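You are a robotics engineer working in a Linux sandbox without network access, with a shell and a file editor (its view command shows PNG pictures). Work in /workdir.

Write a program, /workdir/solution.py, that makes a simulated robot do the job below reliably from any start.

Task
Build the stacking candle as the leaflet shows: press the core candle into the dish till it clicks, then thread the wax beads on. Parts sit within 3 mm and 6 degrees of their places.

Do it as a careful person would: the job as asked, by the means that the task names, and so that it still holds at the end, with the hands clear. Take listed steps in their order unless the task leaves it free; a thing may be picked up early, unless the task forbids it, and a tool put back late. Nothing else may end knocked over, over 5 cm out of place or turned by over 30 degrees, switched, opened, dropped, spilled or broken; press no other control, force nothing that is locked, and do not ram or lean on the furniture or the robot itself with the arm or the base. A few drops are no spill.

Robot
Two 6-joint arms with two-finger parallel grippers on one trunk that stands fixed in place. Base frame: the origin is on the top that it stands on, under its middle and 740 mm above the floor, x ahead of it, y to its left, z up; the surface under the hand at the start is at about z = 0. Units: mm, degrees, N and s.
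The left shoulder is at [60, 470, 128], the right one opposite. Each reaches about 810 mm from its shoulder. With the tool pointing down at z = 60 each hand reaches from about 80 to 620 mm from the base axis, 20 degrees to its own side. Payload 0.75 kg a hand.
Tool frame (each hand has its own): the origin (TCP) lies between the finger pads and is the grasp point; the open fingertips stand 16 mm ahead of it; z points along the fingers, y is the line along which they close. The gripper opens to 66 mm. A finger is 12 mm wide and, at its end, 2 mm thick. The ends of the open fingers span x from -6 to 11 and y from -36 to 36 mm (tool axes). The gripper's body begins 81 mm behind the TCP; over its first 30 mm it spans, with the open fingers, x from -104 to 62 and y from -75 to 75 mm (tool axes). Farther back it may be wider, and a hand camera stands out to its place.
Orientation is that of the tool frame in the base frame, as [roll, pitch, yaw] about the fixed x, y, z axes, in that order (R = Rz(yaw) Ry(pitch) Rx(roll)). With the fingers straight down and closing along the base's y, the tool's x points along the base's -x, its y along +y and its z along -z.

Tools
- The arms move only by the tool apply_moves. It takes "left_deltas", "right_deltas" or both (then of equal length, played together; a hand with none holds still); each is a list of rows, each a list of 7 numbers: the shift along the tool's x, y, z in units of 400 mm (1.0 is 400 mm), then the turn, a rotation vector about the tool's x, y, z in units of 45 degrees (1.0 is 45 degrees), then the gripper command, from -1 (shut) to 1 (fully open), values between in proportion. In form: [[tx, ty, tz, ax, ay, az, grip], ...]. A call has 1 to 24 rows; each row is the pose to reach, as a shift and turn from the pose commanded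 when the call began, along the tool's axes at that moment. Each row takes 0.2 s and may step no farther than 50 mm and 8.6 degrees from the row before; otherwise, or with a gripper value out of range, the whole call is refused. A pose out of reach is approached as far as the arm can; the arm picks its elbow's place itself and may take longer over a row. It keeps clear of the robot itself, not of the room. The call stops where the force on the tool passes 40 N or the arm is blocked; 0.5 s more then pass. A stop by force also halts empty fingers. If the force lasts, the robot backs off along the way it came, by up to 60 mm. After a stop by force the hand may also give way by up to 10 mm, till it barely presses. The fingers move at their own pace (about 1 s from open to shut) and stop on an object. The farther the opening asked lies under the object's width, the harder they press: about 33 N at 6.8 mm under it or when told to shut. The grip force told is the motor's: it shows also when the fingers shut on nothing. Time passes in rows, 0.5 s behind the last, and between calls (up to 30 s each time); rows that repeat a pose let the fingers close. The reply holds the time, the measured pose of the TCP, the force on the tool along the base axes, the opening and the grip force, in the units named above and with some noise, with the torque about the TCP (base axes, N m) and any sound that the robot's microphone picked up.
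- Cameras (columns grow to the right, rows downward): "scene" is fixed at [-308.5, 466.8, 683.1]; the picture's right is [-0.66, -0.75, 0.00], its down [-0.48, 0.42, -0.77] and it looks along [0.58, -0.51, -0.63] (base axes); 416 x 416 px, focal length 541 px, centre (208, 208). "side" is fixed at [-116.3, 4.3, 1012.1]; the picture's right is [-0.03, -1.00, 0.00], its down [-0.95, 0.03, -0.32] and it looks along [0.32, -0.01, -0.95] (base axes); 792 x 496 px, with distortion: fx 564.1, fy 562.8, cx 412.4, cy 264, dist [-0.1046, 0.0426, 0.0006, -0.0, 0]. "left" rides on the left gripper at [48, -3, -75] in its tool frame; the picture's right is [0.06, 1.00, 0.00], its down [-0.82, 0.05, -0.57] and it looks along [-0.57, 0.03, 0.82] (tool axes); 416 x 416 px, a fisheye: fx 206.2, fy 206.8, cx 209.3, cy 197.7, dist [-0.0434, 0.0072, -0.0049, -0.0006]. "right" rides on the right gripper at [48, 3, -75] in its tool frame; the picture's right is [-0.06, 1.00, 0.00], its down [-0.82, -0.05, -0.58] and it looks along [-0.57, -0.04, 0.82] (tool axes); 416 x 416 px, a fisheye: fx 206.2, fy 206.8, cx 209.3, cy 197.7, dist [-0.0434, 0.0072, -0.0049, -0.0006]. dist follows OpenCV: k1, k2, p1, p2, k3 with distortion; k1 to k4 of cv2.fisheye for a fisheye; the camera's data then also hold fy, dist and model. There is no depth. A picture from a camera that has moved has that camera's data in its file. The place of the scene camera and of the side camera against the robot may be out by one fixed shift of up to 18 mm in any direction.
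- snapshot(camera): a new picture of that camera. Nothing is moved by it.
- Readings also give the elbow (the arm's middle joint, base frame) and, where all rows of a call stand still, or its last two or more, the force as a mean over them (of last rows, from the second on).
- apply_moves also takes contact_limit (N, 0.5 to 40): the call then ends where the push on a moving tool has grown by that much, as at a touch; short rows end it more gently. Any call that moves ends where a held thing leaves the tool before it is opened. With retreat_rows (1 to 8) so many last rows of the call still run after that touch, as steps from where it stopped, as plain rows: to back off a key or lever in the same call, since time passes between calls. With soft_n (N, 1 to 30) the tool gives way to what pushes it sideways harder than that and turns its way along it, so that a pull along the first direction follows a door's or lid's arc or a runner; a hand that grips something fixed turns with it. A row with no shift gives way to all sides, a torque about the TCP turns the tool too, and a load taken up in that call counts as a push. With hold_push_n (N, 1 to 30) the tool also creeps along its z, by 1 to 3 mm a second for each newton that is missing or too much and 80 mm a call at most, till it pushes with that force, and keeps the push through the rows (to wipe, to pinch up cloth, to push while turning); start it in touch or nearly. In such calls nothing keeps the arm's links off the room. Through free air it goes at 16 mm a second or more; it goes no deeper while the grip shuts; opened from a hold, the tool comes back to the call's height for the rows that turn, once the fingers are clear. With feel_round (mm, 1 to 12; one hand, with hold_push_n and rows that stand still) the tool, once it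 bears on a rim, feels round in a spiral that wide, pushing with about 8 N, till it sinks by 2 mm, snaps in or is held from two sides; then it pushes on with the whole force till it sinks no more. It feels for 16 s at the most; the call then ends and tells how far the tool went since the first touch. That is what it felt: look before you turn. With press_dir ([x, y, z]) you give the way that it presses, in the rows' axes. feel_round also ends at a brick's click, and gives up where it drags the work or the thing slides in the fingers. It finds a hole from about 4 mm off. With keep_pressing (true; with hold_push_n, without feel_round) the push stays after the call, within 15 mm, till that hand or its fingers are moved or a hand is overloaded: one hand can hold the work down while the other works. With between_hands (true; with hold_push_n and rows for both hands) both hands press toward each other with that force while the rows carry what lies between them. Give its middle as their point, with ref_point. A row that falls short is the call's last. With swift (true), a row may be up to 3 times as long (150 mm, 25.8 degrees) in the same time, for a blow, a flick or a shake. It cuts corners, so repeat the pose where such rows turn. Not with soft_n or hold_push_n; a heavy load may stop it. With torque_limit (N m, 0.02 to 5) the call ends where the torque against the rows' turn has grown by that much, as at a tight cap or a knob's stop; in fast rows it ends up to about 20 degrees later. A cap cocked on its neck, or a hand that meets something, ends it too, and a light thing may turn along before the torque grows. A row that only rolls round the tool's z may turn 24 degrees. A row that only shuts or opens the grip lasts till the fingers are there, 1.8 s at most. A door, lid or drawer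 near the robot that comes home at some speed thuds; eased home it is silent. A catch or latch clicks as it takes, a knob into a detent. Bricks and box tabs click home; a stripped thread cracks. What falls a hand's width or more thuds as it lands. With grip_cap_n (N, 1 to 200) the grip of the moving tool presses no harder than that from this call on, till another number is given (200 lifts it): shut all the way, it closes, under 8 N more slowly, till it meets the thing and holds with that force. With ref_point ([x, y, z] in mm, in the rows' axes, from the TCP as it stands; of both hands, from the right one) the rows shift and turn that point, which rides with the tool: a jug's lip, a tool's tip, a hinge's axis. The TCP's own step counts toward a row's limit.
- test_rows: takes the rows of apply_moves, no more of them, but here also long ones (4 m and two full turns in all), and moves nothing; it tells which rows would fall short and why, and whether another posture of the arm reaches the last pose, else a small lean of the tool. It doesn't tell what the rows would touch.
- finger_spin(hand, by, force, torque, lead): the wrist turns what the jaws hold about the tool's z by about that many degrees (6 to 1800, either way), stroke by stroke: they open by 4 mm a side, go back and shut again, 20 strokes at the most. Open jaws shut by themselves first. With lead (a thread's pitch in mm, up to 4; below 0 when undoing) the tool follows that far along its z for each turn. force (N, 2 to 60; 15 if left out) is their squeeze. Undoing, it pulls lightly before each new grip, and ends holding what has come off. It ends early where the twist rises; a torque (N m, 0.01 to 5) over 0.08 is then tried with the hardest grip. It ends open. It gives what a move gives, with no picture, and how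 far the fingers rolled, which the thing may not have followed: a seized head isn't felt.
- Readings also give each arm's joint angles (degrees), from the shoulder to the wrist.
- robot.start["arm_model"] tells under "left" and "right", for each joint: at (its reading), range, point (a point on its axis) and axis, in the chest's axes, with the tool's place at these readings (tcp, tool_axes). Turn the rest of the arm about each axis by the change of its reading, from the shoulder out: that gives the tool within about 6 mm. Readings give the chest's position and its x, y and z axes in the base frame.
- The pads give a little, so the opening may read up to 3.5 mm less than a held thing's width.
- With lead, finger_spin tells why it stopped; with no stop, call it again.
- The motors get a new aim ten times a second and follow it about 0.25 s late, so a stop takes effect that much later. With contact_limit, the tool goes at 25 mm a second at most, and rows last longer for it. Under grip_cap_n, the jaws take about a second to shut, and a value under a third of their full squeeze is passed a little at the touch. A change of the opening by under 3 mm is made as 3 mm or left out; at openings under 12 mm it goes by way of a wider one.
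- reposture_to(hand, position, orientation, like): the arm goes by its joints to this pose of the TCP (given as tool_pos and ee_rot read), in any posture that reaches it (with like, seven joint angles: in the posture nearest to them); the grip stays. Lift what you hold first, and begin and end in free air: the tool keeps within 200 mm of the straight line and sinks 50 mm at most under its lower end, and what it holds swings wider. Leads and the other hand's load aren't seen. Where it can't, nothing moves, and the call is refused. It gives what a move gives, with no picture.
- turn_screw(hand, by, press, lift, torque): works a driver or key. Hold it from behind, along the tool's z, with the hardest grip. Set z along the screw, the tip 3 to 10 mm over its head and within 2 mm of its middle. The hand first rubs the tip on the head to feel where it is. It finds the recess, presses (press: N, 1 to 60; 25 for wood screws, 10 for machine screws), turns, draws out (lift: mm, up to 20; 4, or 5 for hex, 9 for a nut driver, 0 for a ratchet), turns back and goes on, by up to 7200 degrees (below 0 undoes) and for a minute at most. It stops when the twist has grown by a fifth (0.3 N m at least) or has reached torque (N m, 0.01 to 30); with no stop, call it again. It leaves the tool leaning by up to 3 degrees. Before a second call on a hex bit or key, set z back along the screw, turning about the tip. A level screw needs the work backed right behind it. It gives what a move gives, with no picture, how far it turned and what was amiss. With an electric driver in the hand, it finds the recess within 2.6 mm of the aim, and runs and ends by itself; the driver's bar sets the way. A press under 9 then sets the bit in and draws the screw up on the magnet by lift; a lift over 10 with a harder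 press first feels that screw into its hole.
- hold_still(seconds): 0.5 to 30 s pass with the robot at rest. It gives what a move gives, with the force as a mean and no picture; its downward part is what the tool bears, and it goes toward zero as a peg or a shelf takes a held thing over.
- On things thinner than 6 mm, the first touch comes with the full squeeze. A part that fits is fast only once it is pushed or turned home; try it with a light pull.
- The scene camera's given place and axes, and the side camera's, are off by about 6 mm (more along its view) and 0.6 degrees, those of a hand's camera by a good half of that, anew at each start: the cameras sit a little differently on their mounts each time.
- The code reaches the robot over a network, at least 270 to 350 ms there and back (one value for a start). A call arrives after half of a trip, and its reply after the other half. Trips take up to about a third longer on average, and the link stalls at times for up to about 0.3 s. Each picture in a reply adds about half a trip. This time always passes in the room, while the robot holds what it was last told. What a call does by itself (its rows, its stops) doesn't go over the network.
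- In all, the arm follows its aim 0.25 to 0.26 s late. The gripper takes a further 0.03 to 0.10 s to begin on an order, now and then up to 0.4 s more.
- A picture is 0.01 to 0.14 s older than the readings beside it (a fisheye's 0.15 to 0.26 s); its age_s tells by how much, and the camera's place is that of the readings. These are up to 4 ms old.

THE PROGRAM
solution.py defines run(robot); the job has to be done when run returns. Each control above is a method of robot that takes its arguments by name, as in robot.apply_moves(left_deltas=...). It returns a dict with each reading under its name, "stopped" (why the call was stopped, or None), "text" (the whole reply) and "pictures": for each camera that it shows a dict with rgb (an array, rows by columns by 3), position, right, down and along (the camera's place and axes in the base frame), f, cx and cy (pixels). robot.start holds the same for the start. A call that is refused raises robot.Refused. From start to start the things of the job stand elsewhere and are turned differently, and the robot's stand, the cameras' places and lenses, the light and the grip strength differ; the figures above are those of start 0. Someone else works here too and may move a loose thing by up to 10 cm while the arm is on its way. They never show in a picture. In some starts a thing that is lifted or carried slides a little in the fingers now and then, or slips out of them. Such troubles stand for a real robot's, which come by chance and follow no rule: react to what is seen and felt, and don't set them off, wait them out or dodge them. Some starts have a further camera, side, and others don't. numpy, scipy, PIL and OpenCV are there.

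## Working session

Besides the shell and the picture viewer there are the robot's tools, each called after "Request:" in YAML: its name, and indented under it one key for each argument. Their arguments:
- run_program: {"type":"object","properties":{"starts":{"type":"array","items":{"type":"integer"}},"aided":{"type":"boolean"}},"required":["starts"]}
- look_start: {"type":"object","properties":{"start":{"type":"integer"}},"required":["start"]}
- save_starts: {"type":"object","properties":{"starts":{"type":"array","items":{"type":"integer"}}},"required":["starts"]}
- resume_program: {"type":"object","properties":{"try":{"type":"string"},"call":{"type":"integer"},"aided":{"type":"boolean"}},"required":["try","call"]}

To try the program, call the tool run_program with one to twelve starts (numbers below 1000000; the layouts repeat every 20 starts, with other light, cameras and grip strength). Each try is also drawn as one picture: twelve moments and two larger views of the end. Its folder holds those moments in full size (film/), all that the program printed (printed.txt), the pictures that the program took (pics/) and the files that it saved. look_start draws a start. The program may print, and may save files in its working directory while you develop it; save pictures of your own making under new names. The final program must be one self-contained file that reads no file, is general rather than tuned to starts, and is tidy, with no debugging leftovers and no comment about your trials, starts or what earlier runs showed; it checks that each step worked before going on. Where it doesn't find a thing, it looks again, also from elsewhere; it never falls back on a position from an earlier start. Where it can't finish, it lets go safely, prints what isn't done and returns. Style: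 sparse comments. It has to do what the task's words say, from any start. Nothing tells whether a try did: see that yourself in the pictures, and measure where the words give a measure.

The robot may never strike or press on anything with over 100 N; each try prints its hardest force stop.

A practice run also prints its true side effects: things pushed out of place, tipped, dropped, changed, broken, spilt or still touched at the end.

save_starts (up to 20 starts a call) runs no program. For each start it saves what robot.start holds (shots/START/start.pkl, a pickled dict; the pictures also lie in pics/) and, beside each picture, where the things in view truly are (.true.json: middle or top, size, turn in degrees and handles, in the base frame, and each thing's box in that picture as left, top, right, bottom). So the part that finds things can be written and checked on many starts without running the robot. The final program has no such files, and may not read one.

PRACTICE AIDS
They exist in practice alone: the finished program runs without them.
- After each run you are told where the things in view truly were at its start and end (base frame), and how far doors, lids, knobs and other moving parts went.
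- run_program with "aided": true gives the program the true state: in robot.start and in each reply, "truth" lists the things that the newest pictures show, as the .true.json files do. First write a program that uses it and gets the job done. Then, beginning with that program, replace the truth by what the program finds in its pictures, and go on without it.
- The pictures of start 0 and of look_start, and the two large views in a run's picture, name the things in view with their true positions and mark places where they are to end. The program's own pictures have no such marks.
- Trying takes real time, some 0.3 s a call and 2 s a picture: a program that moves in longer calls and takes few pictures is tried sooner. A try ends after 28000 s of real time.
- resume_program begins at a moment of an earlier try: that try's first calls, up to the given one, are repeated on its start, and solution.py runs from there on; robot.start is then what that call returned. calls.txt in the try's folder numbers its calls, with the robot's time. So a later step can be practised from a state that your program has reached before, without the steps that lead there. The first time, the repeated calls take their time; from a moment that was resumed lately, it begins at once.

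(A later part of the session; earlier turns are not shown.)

View /tmp/m.png

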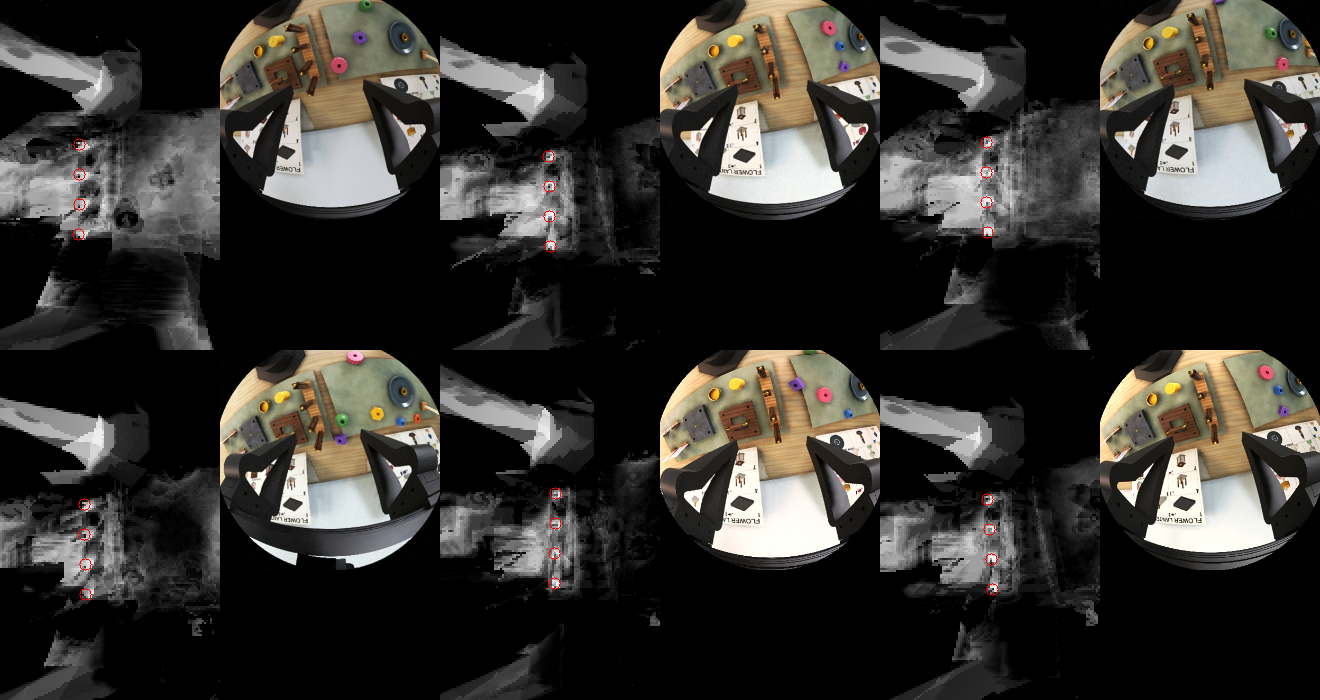

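```bash
cd /workdir; ls; wc -l src/*; cat mk.sh; ls runs 2>/dev/null | tail -5
```

```text
__pycache__
bak
dev
mk.sh
pics
runs
shots
solution.py
src
start0
  143 src/a_base.py
  233 src/b_view.py
  211 src/c_parts.py
  158 src/d_arm.py
  215 src/e_scene.py
  175 src/f_motion.py
  148 src/g_plan.py
  352 src/h_job.py
  114 src/z_dev.py
 1749 total
#!/bin/sh
# mk.sh [final | "python line for the dev footer"]
cd /workdir; if [ "$1" = final ]; then cat src/[a-y]_*.py > solution.py; else cat src/[a-z]_*.py | sed "s|^#FAULTS|$1|" > solution.py; fi; python -m py_compile solution.py && wc -l solution.py
023_start219
024_start222
024_start227
025_start224
025_start231
```

```bash
cd /workdir; cat src/a_base.py src/b_view.py src/c_parts.py
```

```text
"""Builds the stacking candle: presses the core into the dish, then threads the seven beads on.

All places are measured with the hand cameras against the work board. Units: mm, degrees, N.
"""
from contextlib import suppress
from copy import copy

import cv2
import numpy as np
from scipy import ndimage
from scipy.optimize import least_squares
from scipy.sparse.csgraph import dijkstra
from scipy.spatial.transform import Rotation


class Trouble(Exception):
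    """A step that did not work and may be tried again."""


class Defeat(Exception):
    """The job cannot be finished."""


MISHAPS = Trouble, ValueError, cv2.error


# ---------------------------------------------------------------- geometry

UP = np.array([0.0, 0.0, 1.0])
FLIP = np.diag([-1.0, 1.0, -1.0])


def norm(v):
    return np.linalg.norm(v, axis=-1)


def unit(v):
    return v / (norm(v)[..., None] + 1e-12)


def rot(vector):
    return Rotation.from_rotvec(vector, degrees=True).as_matrix()


def rotvec(R):
    return Rotation.from_matrix(R).as_rotvec(degrees=True)


def inv(R):
    return np.swapaxes(R, -1, -2)


def spin(axis, angle):
    c, s = np.cos(np.radians(angle)), np.sin(np.radians(angle))
    i, j = (axis + 1) % 3, (axis + 2) % 3
    R = np.zeros(np.shape(angle) + (3, 3))
    R[..., axis, axis], R[..., i, i], R[..., j, j], R[..., j, i], R[..., i, j] = 1, c, c, s, -s
    return R


def aim(azimuth, tilt):
    """Tool orientation with the fingers raised by tilt from straight down toward azimuth."""
    return spin(2, azimuth) @ spin(1, -np.asarray(tilt)) @ FLIP


def heading(v):
    return np.degrees(np.arctan2(v[..., 1], v[..., 0]))


def angle(a, b):
    return np.degrees(np.arccos(np.clip((unit(a) * unit(b)).sum(-1), -1, 1)))


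def swing(a, b):
    """The least rotation that takes direction a to direction b."""
    return rot(unit(np.cross(a, b) + [1e-9, 0, 0]) * angle(a, b)[..., None])


def alike(R, others, width):
    """How many of the other orientations are like each of these."""
    return sum(np.exp(-(norm(rotvec(R @ other.T)) / width) ** 2) for other in others)


def circle(n):
    t = np.arange(n) * 2 * np.pi / n
    return np.c_[np.cos(t), np.sin(t), 0 * t]


def grid(*axes):
    return np.stack(np.meshgrid(*axes, indexing='ij'), -1).astype(float)


def outside(*excess):
    """Signed distance from a box or cylinder, given the excess over each of its half sizes."""
    excess = np.array(excess)
    return np.sqrt((excess.clip(0) ** 2).sum(0)) + excess.max(0).clip(None, 0)


# ---------------------------------------------------------------- the robot's build

UPPER, FORE, HAND, BEND = 305.86, 300.0, 199.74, 11.227
FLANGE = np.array([[0.0, 0, 1], [0, 1, 0], [-1, 0, 0]])
LIMITS = np.array([[-150, 150], [-60, 66], [20, 165], [-115, 115], [14, 118], [-165, 165.0]])
OPEN = 66.0
# Cuts through a finger: z, least and most x, inner and outer distance from its pad.
FINGER = np.array([[16, -2, 9, 0, 2], [8, -4, 10.5, 0, 5], [-2, -7, 12, 0, 9], [-13, -11, 14, 1.5, 13],
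                   [-25, -15, 17, 3, 18], [-36, -19, 19, 4, 22], [-46, -22, 25, 5, 27], [-62, -25, 21, 6, 30]])
BODY = np.vstack([
    np.c_[grid([-10, 10], np.linspace(-62, 62, 7), [-86]).reshape(-1, 3), np.full(14, 17)],
    [[0, 0, -110, 38], [0, 24, -112, 30], [0, -24, -112, 30], [0, 0, -150, 34], [0, 0, -200, 38],
     [50, 0, -84, 17], [35, 0, -92, 16], [-50, 0, -128, 24]],
    np.c_[grid([-74, -92], [-10, 10], [-108, -124]).reshape(-1, 3), np.full(8, 14)]])


def finger_cuts(opening):
    """Corners of the cuts through both fingers, in the tool frame: (2, cuts, 4, 3)."""
    z, x0, x1, y0, y1 = FINGER.T
    one = np.stack([np.c_[x, y + opening / 2, z] for x, y in ((x0, y0), (x1, y0), (x1, y1), (x0, y1))], 1)
    return np.array([one, one * [1, -1, 1]])


def forward(q, upper=UPPER, fore=FORE):
    """Tool place, tool axes and elbow place from the shoulder."""
    q = np.moveaxis(q, -1, 0)
    waist = spin(2, q[0])
    elbow = (waist @ spin(1, q[1] + BEND))[..., 2] * upper
    B = waist @ spin(1, q[1] + q[2] - 90)
    R = B @ spin(0, q[3]) @ spin(1, q[4]) @ spin(0, q[5]) @ FLANGE
    return elbow + B[..., 0] * fore + R[..., 2] * HAND, R, elbow


def inverse(p, R, upper=UPPER, fore=FORE):
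    """Joint angles for a tool pose; the arm comes out stretched where it is out of reach."""
    w = p - R[..., 2] * HAND
    d = norm(w)
    slope = 90 - angle(w, UP)
    a, b = (np.degrees(np.arccos(np.clip((m * m + d * d - n * n) / (2 * m * d), -1, 1)))
            for m, n in ((upper, fore), (fore, upper)))
    waist, shoulder, elbow = heading(w), 90 - slope - a - BEND, a + b + BEND
    M = inv(spin(2, waist) @ spin(1, shoulder + elbow - 90)) @ R @ FLANGE.T
    wrist = np.degrees([np.arctan2(M[..., 1, 0], -M[..., 2, 0]), np.arccos(M[..., 0, 0].clip(-1, 1)),
                        np.arctan2(M[..., 0, 1], M[..., 0, 2])])
    return np.stack([waist, shoulder, elbow, *wrist], -1)


# ---------------------------------------------------------------- pictures

def chroma(rgb):
    """Red and blue against green, as logarithms; these hardly change with shade."""
    a = np.log(rgb + 8)
    return a[..., [0, 2]] - a[..., [1]]


def ramp(x, low, high):
    return np.clip((x - low) / (high - low), 0, 1)


class View:
    """A hand camera's picture with the camera's pose (p, R) and the hand's pose in that camera's frame."""

    def __init__(self, picture, tool_p, tool_R, mount, opening):
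        self.raw = self.rgb = picture['rgb'].astype(np.float32)
        self.focal = np.array([picture['f'], picture['fy']])
        self.centre = np.array([picture['cx'], picture['cy']])
        self.lens = np.r_[picture['dist'][::-1], 1]
        self.p, self.R, self.mount, self.board = tool_p, tool_R, mount, None
        height, width = self.raw.shape[:2]
        pixels = grid(range(height), range(width))[..., ::-1]
        past_palm = self.rays(pixels) @ self.R @ [0.14, 0, 1] > 0
        self.clear = (past_palm & (norm(pixels - [width / 2, height / 2]) < width / 2 - 5)).astype(np.uint8)
        for finger in self.project(self.p + finger_cuts(opening) @ self.R.T):
            for cut in range(len(FINGER) - 1):
                self.hide(finger[cut:cut + 2].reshape(-1, 2))

    def hide(self, uv):
        cv2.fillConvexPoly(self.clear, cv2.convexHull(uv.round().astype(np.int32)), 0)

    def balance(self, gain):
        """Takes out the camera's colour cast; what is blown out stays so."""
        self.rgb = (self.raw * (gain + (1 - gain) * ramp(self.raw, 215, 253))).clip(0, 255).astype(np.float32)

    @property
    def eye(self):
        return self.p + self.R @ self.mount[0]

    def project(self, X):
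        Y = (X - self.eye) @ (self.R @ self.mount[1])
        t = np.arctan2(norm(Y[..., :2]), Y[..., 2]).clip(0, 1.45)[..., None]
        return unit(Y[..., :2]) * t * np.polyval(self.lens, t * t) * self.focal + self.centre

    def rays(self, uv):
        x = (uv - self.centre) / self.focal
        t = d = norm(x)[..., None]
        for _ in range(4):
            t = d / np.polyval(self.lens, t * t)
        return np.concatenate([unit(x) * np.sin(t), np.cos(t)], -1) @ (self.R @ self.mount[1]).T

    def sample(self, uv):
        """Colours at these pixels, and whether they are in clear view."""
        flat = uv.reshape(len(uv), -1, 2).astype(np.float32)
        return (cv2.remap(self.rgb, flat, None, cv2.INTER_LINEAR).reshape(uv.shape[:-1] + (3,)),
                cv2.remap(self.clear, flat, None, cv2.INTER_NEAREST).reshape(uv.shape[:-1]) > 0)

    def shows(self, X):
        """The share of these points that is in clear view."""
        return self.sample(self.project(X).reshape(1, -1, 2))[1].mean()

    def rim(self, X, along, outward):
        """Points of a sharp edge with their outward normals in the picture."""
        uv = self.project(X)
        normal = unit(self.project(X + along * 0.1) - uv)[:, ::-1] * [1, -1]
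        return X, normal * np.sign(((self.project(X + outward * 0.1) - uv) * normal).sum(1))[:, None]

    def silhouette(self, corners):
        """Points of a small convex body's outline with their outward normals in the picture."""
        uv = self.project(corners)
        order = cv2.convexHull(uv.astype(np.float32), returnPoints=False).ravel()
        a, b = order, np.roll(order, -1)
        length = norm(uv[b] - uv[a])
        ends = np.cumsum(length)
        count = int(np.clip(ends[-1] / 3, 8, 60))
        at = (np.arange(count) + 0.5) / count * ends[-1]
        k = np.searchsorted(ends, at)
        X = corners[b[k]] + (corners[a[k]] - corners[b[k]]) * ((ends[k] - at) / length[k])[:, None]
        return X, unit(uv[b[k]] - uv[a[k]])[:, ::-1] * [1, -1]


def ending(likeness):
    """The contrast of an edge at which a colour ends, from the colours inside and outside."""
    return lambda inner, outer: likeness(inner) - likeness(outer)


def darker(inner, outer):
    return 2 * np.log((outer.mean(-1) + 8) / (inner.mean(-1) + 8))


def any_step(inner, outer):
    step = norm(np.log((outer + 20) / (inner + 20)))
    return 0.75 * step / (step + 0.12)


def find_edges(view, X, normal, contrast, reach):
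    """Seeks an edge along each normal: pixel offset, clarity, and whether X is in view."""
    s = np.arange(-reach - 3, reach + 3.1, 0.5)
    rgb, clear = view.sample(view.project(X)[:, None] + normal[:, None] * s[:, None])
    smooth = ndimage.uniform_filter1d(rgb, 3, axis=1)
    clear = ndimage.minimum_filter1d(clear, 9, axis=1)[:, 6:-6]
    if view.board:
        clear &= ~view.board.hides(X, view.eye)[:, None]
    fall = contrast(smooth[:, 3:-9], smooth[:, 9:-3]) * clear
    best = np.argmax(fall * (1 - 0.3 * np.abs(s[6:-6]) / reach), 1)
    rows = np.arange(len(X))
    near = rgb[rows[:, None], best[:, None] + np.arange(1, 12)]
    inner, outer = near[:, :2].mean(1, keepdims=True), near[:, -2:].mean(1, keepdims=True)
    share = ((near - outer) * (inner - outer)).sum(-1) / (norm(inner - outer) ** 2 + 1)
    offset = s[best + 6] + (share.clip(0, 1).sum(1) - 5.5) / 2
    return offset, ramp(fall[rows, best], 0.15, 0.5), clear[:, clear.shape[1] // 2]


def fit(views, thing, spread, reaches, mover=None, swell=0.25):
    """Shifts and turns the thing, or the one view given as mover, till the outlines lie on the edges seen.

    Spread holds the doubt of the pose beforehand; a seventh unknown takes up the swelling of outlines by blur.
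    Returns the share of the visible outline that is matched, the points matched and the information gained.
    """
    mover, sign = (thing, 1) if mover is None else (mover, -1)
    p0, R0 = mover.p, mover.R
    prior = np.diag(np.full(7, swell ** -2))
    prior[:6, :6] = np.linalg.inv(spread) if np.ndim(spread) == 2 else np.diag(np.array(spread, float) ** -2)
    for reach in reaches:
        rows = []
        for view in views:
            for X, normal, contrast in thing.outlines(view):
                steps = view.project(X[:, None] + 0.01 * np.eye(3)) - view.project(X)[:, None]
                slope = sign * 100 * (steps * normal[:, None]).sum(-1)
                rows.append((np.c_[slope, np.radians(np.cross(X - mover.p, slope)), np.ones(len(X))],
                             *find_edges(view, X, normal, contrast, reach)))
        J, offset, clarity, visible = (np.concatenate(r) for r in zip(*rows))
        moved, step = np.r_[mover.p - p0, rotvec(mover.R @ R0.T), 0], np.zeros(7)
        for scale in np.geomspace(reach * 0.7, max(reach / 8, 0.9), 7):
            weight = clarity / (1 + ((offset - J @ step) / scale) ** 2) ** 2 / max(scale, 1.2) ** 2
            gained = J.T @ (J * weight[:, None])
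            step = np.linalg.solve(gained + prior, J.T @ (weight * offset) - prior @ moved)
        mover.p, mover.R = mover.p + step[:3], rot(step[3:6]) @ mover.R
    matched = (clarity * visible / (1 + (offset - J @ step) ** 4)).sum()
    gained = gained[:6, :6] - np.outer(gained[6, :6], gained[6, :6]) / (gained + prior)[6, 6]
    return matched / max(visible.sum(), 10), matched, gained


def best_fit(thing, fits):
    """Leaves the thing in the pose that explains most, of (share, matched, trust, p, R). Returns its match."""
    share, matched, _, thing.p, thing.R = max(fits, key=lambda f: f[0] * f[1] * f[2])
    return share * min(matched / 14, 1)


class Fingertips:
    """The black tips of the open fingers, which show how the camera sits on the hand."""

    def __init__(self, view):
        self.p, self.R = view.p, view.R

    def likeness(self, rgb):
        return ramp(np.log(rgb.max(-1) + 8), 5.1, 4.0)

    def outlines(self, view):
        t = np.linspace(0.15, 0.9, 8)[:, None]
        for side in (1, -1):
            top, low = np.array([9, 33, 16]), np.array([-1.4, 33, 16])
            for a, b, outward in ((top, low, [0, -1, 0]), (top + [0, 0.5, 0], top + [3.2, 9, -18], [1, 0, 0]),
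                                  (low, low + [-6, 1.6, -18], [0, -1, 0])):
                X, along, outward = ((v * np.array([1, side, 1])) @ self.R.T for v in (a + (b - a) * t, b - a, outward))
                yield *view.rim(self.p + X, along, outward), ending(self.likeness)


class Board:
    """The work board: it fixes the frame that everything is measured in."""
    HALF, TOP, TINT = np.array([140.0, 275.0]), 11.0, np.array([-0.03, -0.15])

    def __init__(self, x, y, yaw):
        self.p, self.R = np.array([x, y, self.TOP]), spin(2, yaw)

    def border(self):
        X, outward = [], []
        for k, sign in ((0, 1), (0, -1), (1, 1), (1, -1)):
            t = np.arange(6 - self.HALF[1 - k], self.HALF[1 - k] - 5, 7)
            X.append(np.eye(3)[k] * sign * self.HALF[k] + np.eye(3)[1 - k] * t[:, None])
            outward.append(np.tile(np.eye(3)[k] * sign, (len(t), 1)))
        return self.p + np.vstack(X) @ self.R.T, np.vstack(outward) @ self.R.T

    def likeness(self, rgb):
        lit = ramp(rgb.max(-1), 25, 45) * ramp(rgb.max(-1), 253, 235)
        return ramp(norm((chroma(rgb) - self.TINT) * [1, 0.6]), 0.19, 0.05) * lit

    def outlines(self, view):
        X, outward = self.border()
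        yield *view.rim(X, np.cross(UP, outward), outward), ending(self.likeness)

    def beyond(self, X):
        """How far points lie outside the board's outline, seen from above."""
        return outside(*np.moveaxis(np.abs((X - self.p) @ self.R)[..., :2] - self.HALF, -1, 0))

    def distance(self, X):
        return np.minimum(X[..., 2], outside(self.beyond(X), X[..., 2] - self.TOP))

    def hides(self, X, eye):
        rise = (self.TOP - X[:, 2:]) / (eye[2] - X[:, 2:])
        return (X[:, 2] < self.TOP - 1) & (self.beyond(X + (eye - X) * rise) < 2.5)

    def gain(self, view):
        """The white balance that gives the board its true tint in this view."""
        X = self.p + grid(range(-120, 121, 12), range(-252, 253, 12), [0]).reshape(-1, 3) @ self.R.T
        rgb, clear = view.sample(view.project(X))
        rgb = rgb[clear & (rgb.max(1) > 50) & (rgb.max(1) < 240)]
        if len(rgb) < 100:
            return None
        red, blue = np.exp(1.06 * (self.TINT - np.median(chroma(rgb), 0)))
        return np.array([red, 1, blue])

    @classmethod
    def seek(cls, view):
        """The board as it appears in one view: green inside its outline and wood outside."""
        cell, low = 4, np.array([-100, -560])
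        rgb, clear = view.sample(view.project(grid(range(low[0], 720, cell), range(low[1], 560, cell), [cls.TOP])[:, :, 0]))
        clear = (clear & (rgb.max(-1) > 40)).astype(np.float32)
        warmth = chroma(rgb) @ [1, -0.3] + 0.15 * ramp(rgb.max(-1), 235, 253)
        warmth = np.clip(warmth - np.median(warmth[clear > 0]), -0.3, 0.3) * clear
        known = ndimage.gaussian_filter(clear, 2.5)
        warmth = np.where(known > 0.5, ndimage.gaussian_filter(warmth, 2.5) / (known + 1e-6), np.nan)
        places, best = grid(range(160, 440, 8), range(-150, 150, 8)).reshape(-1, 1, 2), (0, None)
        for yaw in range(-24, 25, 2):
            X, outward = cls(0, 0, yaw).border()
            inner, outer = (warmth[tuple(((places + (X + d * outward)[::2, :2] - low) / cell).astype(int).T)] for d in (-20, 20))
            score = np.nansum(np.minimum(outer - inner, 0.2) - 0.04, 0)
            if score.max() > best[0]:
                best = score.max(), cls(*places[score.argmax(), 0], yaw)
        return best[1] if best[0] > 2 else None


# ---------------------------------------------------------------- the parts

def tint(hue, width, weak, strong):
    """Likeness to a colour, given by its direction in chroma and the strength from which it counts."""
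    def likeness(rgb):
        c = chroma(rgb)
        off = np.abs((heading(c) - hue + 180) % 360 - 180)
        return ramp(off, width * 1.5, width * 0.7) * ramp(norm(c), weak, strong) * ramp(rgb.max(-1), 12, 26)
    return likeness


def pale(centre):
    """Likeness to a light wax in full light."""
    return lambda rgb: ramp(np.log(rgb.min(-1) + 1), 4.4, 5.5) * ramp(norm(chroma(rgb) - centre), 0.25, 0.1)


def waxy(rgb):
    """Whether a colour may be a light wax, in any light."""
    return ramp(norm(chroma(rgb) - [0.04, -0.15]), 0.5, 0.3) * ramp(rgb.max(-1), 45, 80)


BRASS, SLATE, TABLE = tint(-77, 14, 0.5, 1.0), tint(145, 55, 0.02, 0.12), tint(-64, 14, 0.12, 0.24)


class Part:
    """A solid about its z axis: a profile of (z, radius), round, fluted or with flat sides."""
    BORE = 7.3
    # How far it may shift and turn between the pads, along the tool's axes, and how far its outline may swell.
    PLAY, SWELL = np.array([3, 0.7, 3, 1.5, 4, 1.5]), 0.25

    def __init__(self, name, likeness, profile, sides=0, flutes=0, grip=0.0, light=False, tumbled=False):
        self.name, self.likeness, self.sides, self.flutes, self.light = name, likeness, sides, flutes, light
        self.grip, self.profile = grip, np.array(profile, float)
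        self.ring = circle(24)
        if sides:
            self.ring /= np.cos(np.radians((np.arange(24) * 15 + 180 / sides) % (360 / sides) - 180 / sides))[:, None]
        self.corners = self.solid(self.profile)
        self.half, self.width = self.profile[-1, 0], 2 * self.profile[:, 1].max()
        self.radius = norm(self.corners[:, :2]).max()
        self.reversible = np.allclose(self.profile[:, 1], self.profile[::-1, 1])
        self.p, self.R = None, np.eye(3)
        self.lost, self.tumbled, self.searches = False, tumbled, 0

    @property
    def standing(self):
        return abs(self.R[2, 2]) > 0.6

    def solid(self, profile):
        return np.vstack([self.ring * r + z * UP for z, r in profile])

    def placed(self, X):
        return self.p + X @ self.R.T

    def attitudes(self):
        """A spread of the ways that it may be turned: standing or leaning, and if it has tumbled, any way."""
        tilts = [0, 17, 35] + [60, 85] * self.tumbled + [110, 145, 180] * (self.tumbled and not self.reversible)
        turns = np.arange(3) * 120 / self.sides if self.sides else [0]
        return [rot(axis * tilt) @ spin(2, turn) for tilt in tilts for turn in turns
                for axis in circle(int(13 * np.sin(np.radians(tilt))) + 1 + 2 * (tilt % 180 > 0))]

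    def grips(self, tilt):
        """Where the pads may take it: how far along its axis, how much higher, and at what cost."""
        return np.array([(self.grip, up, up / 5) for up in np.arange(0, 8, 1.25)])

    def edge(self, view, z, radius, count):
        ring = circle(count)
        return view.rim(self.placed(ring * radius + z * UP), np.cross(UP, ring) @ self.R.T, ring @ self.R.T)

    def contrast(self, inner, outer):
        fall = self.likeness(inner) - self.likeness(outer)
        return 0.4 * fall.clip(0) + waxy(inner) * any_step(inner, outer) if self.light else fall

    def outlines(self, view):
        X, normal = view.silhouette(self.placed(self.corners))
        eye = (view.eye - self.p) @ self.R
        face, slant = np.sign(eye[2]) * self.half, (abs(eye[2]) - self.half) / norm(eye)
        glaring = (np.abs((X - self.p) @ self.R[:, 2] - face) < 0.5) & (0 < slant < 0.5)
        for some, contrast in ((~glaring, self.contrast), (glaring, any_step)):
            if some.any():
                yield X[some], normal[some], contrast
        if slant > 0.07:
            yield *self.edge(view, face, self.BORE, 18), darker

    def find_flutes(self, view):
        """Turns the part about its axis till the waves in its outline put a groove on its x axis."""
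        X, normal = view.silhouette(self.placed(self.corners))
        offset, clarity, _ = find_edges(view, X, normal, self.contrast, 4)
        dent = (ndimage.median_filter(offset, 5, mode='wrap') - offset).clip(-1.5, 1.5) * clarity
        wave = dent @ np.exp(1j * self.flutes * np.radians(heading((X - self.p) @ self.R)))
        if abs(wave) > 8:
            self.R = self.R @ spin(2, np.angle(wave, deg=True) / self.flutes)

    def distance(self, X):
        Y = (X - self.p) @ self.R
        return outside(norm(Y[..., :2]) - self.radius, np.abs(Y[..., 2]) - self.half)

    def roof(self, X):
        return (norm((X - self.p)[..., :2]) < self.radius) * (self.p[2] + self.half)

    def balls(self):
        """Spheres (x, y, z, radius) that fill the part, in its own frame."""
        r = min(self.half, self.radius)
        return np.c_[circle(8) * (self.radius - r), np.full(8, r + 2)]

    def skin(self):
        ends = [(z, r * share) for z, r in self.profile[[0, -1]] for share in (0.25, 0.5, 0.75)]
        sides = [a + (b - a) * t for a, b in zip(self.profile, self.profile[1:]) for t in (0.33, 0.67)]
        return np.vstack([self.corners, self.solid(ends + sides)])


class Core(Part):
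    """The core candle; `sunk` is the length of its foot that is hidden."""
    SHOULDER = 94.0
    PLAY, SWELL = np.array([0.7, 0.7, 0.7, 1, 0.7, 1]), 2.0

    def __init__(self):
        super().__init__('core candle', pale([0.04, -0.15]), [(-102.5, 6), (85, 6), (94, 1.5), (102.5, 1)], light=True)
        self.sunk = 0.0

    def attitudes(self):
        return [] if self.standing else [self.R, self.R @ FLIP]

    def grips(self, tilt):
        in_view = 79 / abs(np.sin(np.radians(tilt))) - self.half  # the camera has to see the foot
        return np.array([(in_view + more, up, more / 20 + up / 5) for more in (0, 10, 20, 30, 50)
                         for up in ([0] if self.standing else [0, 1.5, 3, 4])])

    def outlines(self, view):
        cuts = np.linspace(self.sunk - self.half, 70, 5)
        for k, (a, b) in enumerate(zip(cuts, [*cuts[1:], np.inf])):
            profile = [(a, 6), (b, 6)] if k < 4 else [(a, 6), *self.profile[1:3]]
            X, normal = view.silhouette(self.placed(self.solid(profile)))
            z = (X - self.p) @ self.R[:, 2]
            real = ((z > a + 0.5) | (k == 0)) & (z < b - 0.5)
            if real.any():
                yield X[real], normal[real], self.contrast
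            if k == 0 and not self.sunk:  # the foot counts most
                foot = np.flatnonzero(z < a + 0.5).repeat(4)
                if len(foot):
                    yield X[foot], normal[foot], self.contrast

    def ground(self, eye, z):
        """Brings the foot to this height, while both ends stay in line with the eye."""
        foot, top = self.placed(np.outer([-self.half, self.SHOULDER], UP)) - eye
        foot, ray = foot * (z - eye[2]) / foot[2], unit(top)
        top = ray * (foot @ ray + np.sqrt((foot @ ray) ** 2 - foot @ foot + (self.half + self.SHOULDER) ** 2))
        self.R = swing(self.R[:, 2], top - foot) @ self.R
        self.p = eye + foot + self.half * self.R[:, 2]

    def balls(self):
        return np.c_[np.linspace(-96, 96, 14)[:, None] * UP, np.full(14, 7)]

    def skin(self):
        return self.solid([(z, 6) for z in np.linspace(-self.half, 85, 16)])


class Dish(Part):
    """The dish with its brass socket, and all that is mounted on it; the origin is the socket's mouth."""
    HEIGHT, DEPTH, RIM, SOCKET = 30.0, 18.0, 65.7, 16.0

    def __init__(self):
        super().__init__('dish', SLATE, [(-self.HEIGHT, 50), (-9, self.RIM)])
        self.mounted = []

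    def seat(self, part):
        """The place of the part's middle when it is mounted."""
        if isinstance(part, Core):
            return self.placed((part.half - self.DEPTH) * UP)
        below = self.mounted[1:self.mounted.index(part)] if part in self.mounted else self.mounted[1:]
        return self.placed((sum(2 * bead.half for bead in below) + part.half) * UP)

    def carry(self):
        for part in self.mounted:
            part.p, part.R = self.seat(part), self.R
            self.mounted[0].sunk = self.DEPTH + sum(2 * bead.half for bead in self.mounted[1:])

    def outlines(self, view):
        yield *self.edge(view, -9, self.RIM, 48), self.contrast
        if len(self.mounted) < 2:
            yield *self.edge(view, 0, self.SOCKET, 24), ending(BRASS)
        if self.mounted:
            self.carry()
            yield from self.mounted[0].outlines(view)

    def attitudes(self):
        return []

    def distance(self, X):
        across, z = norm((X - self.p)[..., :2]), (X - self.p)[..., 2]
        bowl = outside(across - self.RIM, z + 9, np.maximum(z + 25 - 1.1 * (across - 47).clip(0), -1) * 0.7)
        return np.minimum(bowl, outside(across - self.SOCKET, z))

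    def roof(self, X):
        across = norm((X - self.p)[..., :2])
        return (across < self.RIM) * (self.p[2] + np.interp(across, [16, 17, 47, 62], [0, -25, -25, -9]))


def make_beads():
    """The beads in the leaflet's order, from the bottom up."""
    def disc(r, half, edge):
        return [(-half, r - edge), (edge - half, r), (half - edge, r), (half, r - edge)]
    ball = [(z, np.sqrt(23 ** 2 - z * z)) for z in np.linspace(-17.5, 17.5, 9)]
    return [Part('pink fluted bead', tint(18, 22, 0.15, 0.5), disc(27.5, 12, 2), flutes=16),
            Part('yellow hexagon bead', tint(-82, 14, 0.5, 1.0), disc(23, 10, 2), sides=6),
            Part('green ball bead', tint(-128, 17, 0.08, 0.5), ball, tumbled=True),
            Part('white disc bead', pale([0.01, -0.04]), disc(27, 8, 2), light=True),
            Part('purple square bead', tint(60, 20, 0.15, 0.5), disc(18, 13, 1.5), sides=4),
            Part('orange disc bead', tint(-46, 15, 0.6, 0.95), disc(21, 8, 2)),
            Part('blue cone bead', tint(138, 22, 0.27, 0.55), [(-14, 18), (-12, 19), (-6, 19), (14, 10.5)], grip=-5.0)]
```

```bash
cd /workdir; cat src/d_arm.py src/e_scene.py
```

```text
# ---------------------------------------------------------------- arms

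def pose_in(reply, name):
    return (np.array(reply[name + '_tool_pos'], float),
            Rotation.from_euler('xyz', reply[name + '_ee_rot'], degrees=True).as_matrix())


class Arm:
    """An arm's state, and how its true pose differs from its readings, learnt from views of the board."""
    # Doubt in the joint zeros, shoulder place, base lean, link lengths, tool offset and camera turn.
    DOUBT = np.array([2.5, 1, 1, 4, 2.5, 2.5, 30, 10, 2, 0.3, 0.3, 2, 2, 1.5, 1.5, 1.5, 0.4, 0.4, 0.4])
    SCATTER = np.array([1.5, 1.5, 1.5, 0.25, 0.25, 0.25])

    def __init__(self, name, start):
        self.name, self.side = name, 1 if name == 'left' else -1
        self.shoulder = np.array([60.0, 470.0 * self.side, 128.0])
        self.read(start)
        self.command = pose_in(start, name)
        self.grip = OPEN
        self.lag = np.array([[-0.1, 0.1], [-1.5, 0], [-0.7, 0.05], [0, 0.25], [-0.35, 0.05], [-0.2, 0.1]])
        self.error, self.prior, self.doubt = np.zeros(19), self.DOUBT.copy(), np.diag(self.DOUBT ** 2)
        self.shift, self.twist = np.zeros(3), np.eye(3)
        self.sightings, self.gains, self.mounts = [], [], []
        self.load = self.held = self.origin = None
        self.synced = self.parked = False
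        picture, (p, R) = start['pictures'][name], self.command
        axes = Rotation.from_matrix(np.array([picture[k] for k in ('right', 'down', 'along')]).T).as_matrix()
        self.mount = R.T @ (picture['position'] - p), R.T @ axes
        self.find_fingers(picture)

    def read(self, reply):
        self.q = self.joints(*pose_in(reply, self.name))
        self.angles, self.opening = list(reply[self.name + '_joint angles']), reply[self.name + '_gripper_width']
        self.force = np.array(reply[self.name + '_ft_force'])

    def joints(self, p, R):
        return inverse(p - self.shoulder, R)

    def nominal(self, q):
        p, R, _ = forward(q)
        return p + self.shoulder, R

    def model(self, q, error):
        p, R, elbow = forward(q + error[:6], UPPER + error[11], FORE + error[12])
        lean, base = rot([*error[9:11], 0]), self.shoulder + error[6:9]
        return (p + R @ error[13:16]) @ lean.T + base, lean @ R, elbow @ lean.T + base

    def pose(self, q=None):
        p, R, _ = self.model(self.q if q is None else q, self.error)
        return p + self.shift, self.twist @ R

    def solve(self, p, R):
        """The joint readings at which the tool truly has this pose."""
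        e = self.error
        lean = rot([*e[9:11], 0])
        R = lean.T @ self.twist.T @ R
        p = (p - self.shift - self.shoulder - e[6:9]) @ lean - R @ e[13:16]
        return inverse(p, R, UPPER + e[11], FORE + e[12]) - e[:6]

    def slack(self, q):
        """Degrees left to the nearest joint limit; nor may the arm stretch or swing its elbow far out."""
        sideways = self.side * 300 * np.sin(np.radians(q[..., :2])).prod(-1)
        stretch = (q[..., 2] - 24) / 2
        return np.min([np.minimum(q - LIMITS[:, 0], LIMITS[:, 1] - q).min(-1), (85 - sideways) / 4, stretch], 0)

    def spheres(self, q, opening, loaded=True):
        """Middles and radii of spheres that cover the hand, its load and the forearm."""
        p, R, elbow = self.model(q, self.error)
        hand = [np.c_[finger_cuts(opening).reshape(-1, 3), np.zeros(8 * len(FINGER))], BODY + [0, 0, 0, 3]]
        if self.load and loaded:
            balls = self.load.balls()
            hand.append(np.c_[self.held[0] + balls[:, :3] @ self.held[1].T, balls[:, 3]])
        hand, wrist = np.vstack(hand), (p - R[..., 2] * HAND)[..., None, :]
        forearm = wrist + (elbow[..., None, :] - wrist) * np.linspace(0.15, 0.75, 4)[:, None]
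        X = np.concatenate([p[..., None, :] + hand[:, :3] @ inv(R), forearm], -2)
        return X + self.shift, np.r_[hand[:, 3], np.full(4, 40)]

    def holds(self, part):
        return self.opening > 0.6 * part.width

    def take(self, part, p, R):
        """Notes how the part sits in the hand, whose pose is given."""
        self.load, self.held = part, (R.T @ (part.p - p), R.T @ part.R)

    def view(self, picture, opening):
        view = View(picture, *self.model(self.q, self.error)[:2], (self.mount[0], rot(self.error[16:]) @ self.mount[1]), opening)
        if self.gains:
            view.balance(np.median(self.gains[-9:], 0))
        return view

    def find_fingers(self, picture):
        """Corrects the camera's place on the hand by where the open fingers show."""
        view = self.view(picture, OPEN)
        view.clear[:] = 1
        tips = Fingertips(view)
        if fit([view], tips, [4, 4, 5, 0.01, 0.01, 0.01], (20, 14, 10, 6, 3, 3))[0] > 0.55:
            self.mounts.append(self.mount[0] - view.R.T @ (tips.p - view.p))
            self.mount = np.median(self.mounts, 0), self.mount[1]

    def misfit(self, error, q, p, R, turn):
        """How the poses seen (with the camera's turn then assumed) differ from those of the model."""
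        at, axes, _ = self.model(q, error)
        seen = R @ turn @ rot(error[16:]).T
        eye = (R - seen) @ self.mount[0]
        return np.concatenate([p + eye - at, rotvec(seen @ inv(axes))], -1)

    def locate(self, view, board):
        """Fixes the view's pose by the board's edges and learns from it. Tells whether that worked."""
        guess, turn, view.board = (view.p, view.R), rot(self.error[16:]), board
        here, *near = (self.misfit(self.error + step, self.q, *guess, turn) for step in [0, *0.01 * np.eye(19)])
        slope = (np.array(near) - here) * 100
        spread = slope.T @ self.doubt @ slope + np.diag(self.SCATTER ** 2)
        reach = np.clip(14 * np.sqrt(np.trace(spread[3:, 3:])), 8, 36)
        reaches, found = np.geomspace(reach, 3, 7 if reach > 12 else 4), []
        for shift in (0, -25, 25, -50, 50) if len(self.sightings) < 3 else (0,):
            start = view.p = guess[0] + shift * board.R[:, 1]
            view.R = guess[1]
            share, matched, gained = fit([view], board, spread, reaches, mover=view)
            found.append((matched * (1 - abs(shift) / 300), share, gained, start, view.p, view.R))
        matched, share, gained, start, view.p, view.R = max(found, key=lambda f: f[0])
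        if share < 0.45 or matched < 20:
            view.p, view.R = guess
            return False
        moved = np.r_[view.p - start, rotvec(view.R @ guess[1].T)]
        faint = gained + 1e-3 * np.diag(self.SCATTER ** -2)
        free = np.linalg.solve(faint, (gained + np.linalg.inv(spread)) @ moved)
        whiten = np.linalg.cholesky(np.linalg.inv(np.linalg.inv(faint) + np.diag(self.SCATTER ** 2) / 2)).T
        self.sightings.append((self.q, view.p, view.R, turn, whiten, free - moved))
        self.learn()
        return True

    def learn(self):
        q, p, R, turn, whiten, rest = map(np.array, zip(*self.sightings))
        near = 0.3 + 0.7 * np.exp(-(norm((q - self.q) * [1, 1, 1, 0.5, 0.5, 0.5]) / 40) ** 2)

        def residual(error):
            r = (whiten @ (self.misfit(error, q, p, R, turn) + rest)[..., None])[..., 0]
            return np.r_[(r * (near / (1 + (r * r).sum(1) / 40) ** 0.25)[:, None]).ravel(), error / self.prior]

        best = least_squares(residual, self.error, x_scale=self.DOUBT, max_nfev=8)
        self.error, self.doubt = best.x, np.linalg.inv(best.jac.T @ best.jac)

    def recentre(self, things):
        """Turns and shifts the frame, with these things in it, till this arm stands where it does on the trunk."""
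        turn, base = spin(2, -self.error[0]), self.shoulder + self.error[6:9] * [1, 1, 0]
        both, shift = np.kron(np.eye(2), turn), self.shoulder - turn @ base
        for thing in things:
            thing.p, thing.R = turn @ thing.p + shift, turn @ thing.R
        self.sightings = [(q, turn @ p + shift, turn @ R, camera, whiten @ both.T, both @ rest)
                          for q, p, R, camera, whiten, rest in self.sightings]
        self.error[[0, 6, 7]] = 0

    def anchor(self, view):
        """Makes the poses near here agree with this view."""
        p, R, _ = self.model(self.q, self.error)
        self.shift, self.twist = view.p - p, view.R @ R.T


# ---------------------------------------------------------------- the scene

def mean_over(votes, mask):
    return cv2.filter2D(votes, -1, mask / mask.sum(), borderType=cv2.BORDER_CONSTANT)


def patches(votes, radius):
    """Where the votes form a round patch with nothing like it around."""
    d = norm(grid(*[np.arange(-20, 21) * Scene.CELL] * 2)) - radius
    return mean_over(votes, d < 0) - mean_over(votes, (d > 7) & (d < 20))


def stripes(votes, axes):
    """Where the votes form a stripe as long as the core, with nothing like it on either side."""
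    along, across = np.moveaxis(grid(*[np.arange(-26, 27) * Scene.CELL] * 2) @ axes, -1, 0)
    inner, *sides = (mean_over(votes, (np.abs(along) < 100) & (np.abs(across - off) < 5)) for off in (0, 17, -17))
    return inner - np.max(sides, 0)


class Scene:
    """Where the board, the parts and the obstacles are."""
    CELL, MAST = 4, 55.0

    def __init__(self):
        self.board, self.mast = None, np.zeros(2)
        self.dish, self.core, self.beads = Dish(), Core(), make_beads()
        self.holder = Part('holder', TABLE, [(-11, 22), (11, 22)])
        self.cells = grid(range(-60, 640, self.CELL), range(-560, 560, self.CELL), [0])[:, :, 0]

    def things(self, skip=()):
        return [t for t in (self.dish, self.core, self.holder, *self.beads) if t.p is not None and t not in skip]

    def place_holder(self):
        """The holder is where the core stands."""
        self.holder.p = np.r_[self.core.p[:2], Board.TOP + self.holder.half]

    def distance(self, X, skip=()):
        """How far points are from the mast and the parts."""
        return np.min([norm(X[..., :2] - self.mast) - self.MAST] + [t.distance(X) for t in self.things(skip)], 0)

    def overhang(self, X):
        over = (X - self.board.p) @ self.board.R
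        return over[..., 0] - Board.HALF[0], np.abs(over[..., 1]) - Board.HALF[1]

    def leeway(self, X):
        """How far points are from where other things may stand: behind the board and beyond its ends."""
        behind, beside = self.overhang(X)
        return np.minimum(outside(25 - behind, X[..., 2] - 270), outside(30 - beside, X[..., 2] - 170))

    def bounds(self, X):
        """How far points are from where the leaning leaflet or a wall must be reckoned with."""
        behind, beside = self.overhang(X)
        return np.minimum(70 + 0.35 * X[..., 2] - behind, outside(240 - beside, X[..., 2] - 270))

    def clearance(self, X, skip=()):
        if self.core.p is None and self.dish.p is None:
            return np.minimum(self.distance(X), X[..., 2] - 240)
        return np.min([self.distance(X, skip), self.board.distance(X), self.leeway(X)], 0)

    def floor(self, X, part):
        """The height of what a part would rest on at these points."""
        below = [] if part is self.dish else self.things((part, self.core, *self.dish.mounted))
        return np.max([Board.TOP * (self.board.beyond(X) < 0)] + [thing.roof(X) for thing in below], 0)

    def rest(self, part, floor=Board.TOP):
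        """Lets the part tip till it rests on a level floor of this height."""
        axis = part.R[:, 2]
        if part.standing:
            part.R = swing(axis, UP * np.sign(axis[2])) @ part.R
        for step in () if part.standing else [5] * 9 + [1] * 5:
            turns = rot(np.vstack([0 * UP, circle(12) * step])) @ part.R
            part.R = turns[np.argmax((turns[:, 2] @ part.corners.T).min(1) + 0.06 * step * (np.arange(13) == 0))]
        part.p = np.r_[part.p[:2], floor - (part.corners @ part.R[2]).min()]

    def examine(self, part, views, reach=10, thorough=False):
        """Fits a part near where it is thought to be: on a level floor, or propped up where the floor has steps."""
        start, eye, fits = part.p, np.mean([view.eye for view in views], 0), []
        beyond, upright = self.board.beyond(start), part.standing and part not in self.beads
        floors = [Board.TOP] * int(beyond < 8) + [0] * int(beyond > (part.radius - 16 if part.standing else -8))
        steps = not upright and np.ptp(self.floor(part.placed(part.skin() * 1.3), part)) > 4
        if part is self.core:
            part.sunk = 2 * self.holder.half * upright
        for k, R in enumerate([part.R] + part.attitudes() * thorough):
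            for floor in floors + [None] * int(steps):
                part.p, part.R = start, R
                if floor is None and k:
                    X = part.placed(part.skin())
                    part.p = start + UP * np.max(self.floor(X, part) - X[:, 2])
                elif floor is not None:
                    if k and part.standing and angle(R[:, 2], UP) % 180 > 1:
                        continue
                    self.rest(part, floor)
                flat = floor is not None and part.standing
                lean, rise = (0.3, 0.4) if flat else (5, 1.5) if floor is not None else (7, 4 if k else 2)
                part.p = start + (start - eye) * (part.p[2] - start[2]) / min(start[2] - eye[2], -60)
                for reaches, doubt in ((np.geomspace(reach * 1.5, 5, 3), reach), ((4, 3), 2)):
                    if floor is not None:
                        self.rest(part, floor)
                    turn = 0.01 if flat and not part.sides else 20
                    share, matched, _ = fit(views, part, [doubt, doubt, rise, lean, lean, turn], reaches)
                if floor is not None and not flat:
                    part.p[2] = max(part.p[2], floor - (part.corners @ part.R[2]).min())
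                propped = floor is None and (part is self.core or abs(part.R[2, 2]) < 0.982)
                trust = (1 if flat else 0.85 * (floor is not None or propped)) * (0.95 if k else 1)
                fits.append((share, matched, trust, part.p, part.R))
        return best_fit(part, fits) if fits else 0

    def examine_held(self, part, view):
        """Fits the part in the hand, which can only have slid and turned between the pads."""
        axes, (p, R), fits = np.kron(np.eye(2), view.R), (part.p, part.R), []
        spread = axes @ np.diag(part.PLAY ** 2) @ axes.T
        if part is self.core:
            spread[:3, :3] += np.outer(R[:, 2], R[:, 2]) * 3 ** 2
        tries = [(1, 0, 1), (4, 0, 0.85)] + [(2, turn, 0.8) for turn in (-36, -18, 18, 36) if part in self.beads]
        for wider, turn, trust in tries:
            if turn and fits[0][0] > 0.56 and part.sides + part.tumbled == 0:
                break
            part.p, part.R = p, rot(view.R[:, 1] * turn) @ R
            reaches = (14, 9, 6, 4, 3) if wider == 1 else (26, 20, 14, 9, 6, 4, 3)
            share, matched, _ = fit([view], part, spread * wider ** 2, reaches, swell=part.SWELL)
            fits.append((share, matched, trust, part.p, part.R))
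        return best_fit(part, fits)

    def examine_dish(self, view, load=None, lean=0.25):
        """Fits the dish, with the core if that is in. Tells whether it is there."""
        if load:
            view.hide(view.project(load.placed(load.corners * 1.05)))
        self.rest(self.dish)
        before = self.dish.p, self.dish.R
        share, matched, _ = fit([view], self.dish, [5, 5, 0.5, lean, lean, 0.01], (16, 10, 6, 4, 3))
        there = share > 0.3 and share * matched > 7
        if not there:
            self.dish.p, self.dish.R = before
        self.dish.carry()
        return there

    def examine_seat(self, part, view):
        """Tells whether the view shows the part mounted in its place."""
        seat, before = self.dish.seat(part), part.p
        part.p, part.R = seat, self.board.R
        if part is self.core:
            part.sunk = Dish.DEPTH
        share, matched, _ = fit([view], part, [2, 2, 2, 2, 2, 4], (8, 5, 4, 3))
        off, part.p = norm(part.p - seat), before
        return share > (0.48 if part.light else 0.3) and matched > 10 and off < 6

    def update(self, part, view):
        """Follows up the part in a new view, and any bead that has been moved. Tells whether the part shows."""
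        for bead in self.beads:
            if bead is not part and bead not in self.dish.mounted and norm(bead.p - view.eye) < 350:
                before = bead.p, bead.R
                moved = not self.confirm(bead, view) and self.seek(bead, [view], around=bead.p, least=0.55)
                if not moved or norm(bead.p - before[0]) < 25 or view.shows(bead.placed(bead.corners)) < 0.9:
                    bead.p, bead.R = before
        return self.confirm(part, view, thorough=part is not self.core) or self.seek(part, [view], around=part.p)

    def confirm(self, part, view, thorough=False):
        before = part.p, part.R
        if view.shows(part.p) and self.examine(part, [view], thorough=thorough) > 0.4:
            return True
        part.p, part.R = before
        return False

    def votes(self, part, views, z):
        """How much the views speak for the part's colour at each cell at this height."""
        X, total, weight = self.cells + z * UP, 0, 0.15
        for view in views:
            rgb, clear = view.sample(view.project(X))
            sight = clear * ramp(angle(X - view.eye, -UP), 80, 40)
            total, weight = total + part.likeness(rgb) * sight, weight + sight
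        return total / weight

    def charts(self, part, views):
        """Charts of where the part is likely to be, each with its height and turn there."""
        if part is not self.core:
            for z in (22, 42) if part.tumbled else (22,):
                yield patches(self.votes(part, views, z), 0.45 * part.width), z, np.eye(3)
            return
        shaft = np.mean([patches(self.votes(part, views, z), 5) for z in range(50, 181, 26)], 0)
        yield shaft * (self.board.beyond(self.cells) < 100 * part.tumbled), Board.TOP + part.half, np.eye(3)
        for z in (12, 26) if part.tumbled else ():
            votes = self.votes(part, views, z)
            for R in aim(np.arange(0, 180, 5), 90):
                yield stripes(votes, R[:2, [2, 1]]), z, R

    def guesses(self, part, views, around):
        """Likely poses of a part, from its colour."""
        charts, heights, turns = zip(*self.charts(part, views))
        allowed = (self.bounds(self.cells) > 5) & (norm(self.cells[..., :2] - self.mast) > self.MAST + 5)
        if around is not None:
            allowed &= norm((self.cells - around)[..., :2]) < 125
        for other in self.things((part, self.holder, self.dish) if part is self.core else (part, *self.dish.mounted)):
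            allowed &= norm((self.cells - other.p)[..., :2]) > min(other.radius, 25)
        for _ in range(3):
            k, i, j = np.unravel_index(np.argmax(np.array(charts) * allowed), np.shape(charts))
            if charts[k][i, j] < 0.08:
                return
            allowed &= norm(self.cells - self.cells[i, j]) > 35
            yield self.cells[i, j] + heights[k] * UP, turns[k], charts[k][i, j]

    def seek(self, part, views, around=None, least=0.42):
        """Looks for a part anywhere in these views. Tells whether it was found."""
        before, found = (part.p, part.R), []
        for part.p, part.R, vote in list(self.guesses(part, views, around)):
            near = sorted(views, key=lambda v: norm(v.eye - part.p) + 1000 * (not v.shows(part.p)))[:3]
            if not found or vote > 0.4 * found[0][2]:
                share = self.examine(part, [v for v in near if v.shows(part.p)] or near, thorough=True)
                found.append((share + 0.5 * vote, share, vote, part.p, part.R))
        _, share, _, *pose = max(found, key=lambda f: f[0], default=(0, 0, 0))
        part.p, part.R = pose if share > least else before
        if part is self.dish:
            part.carry()
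        return share > least
```

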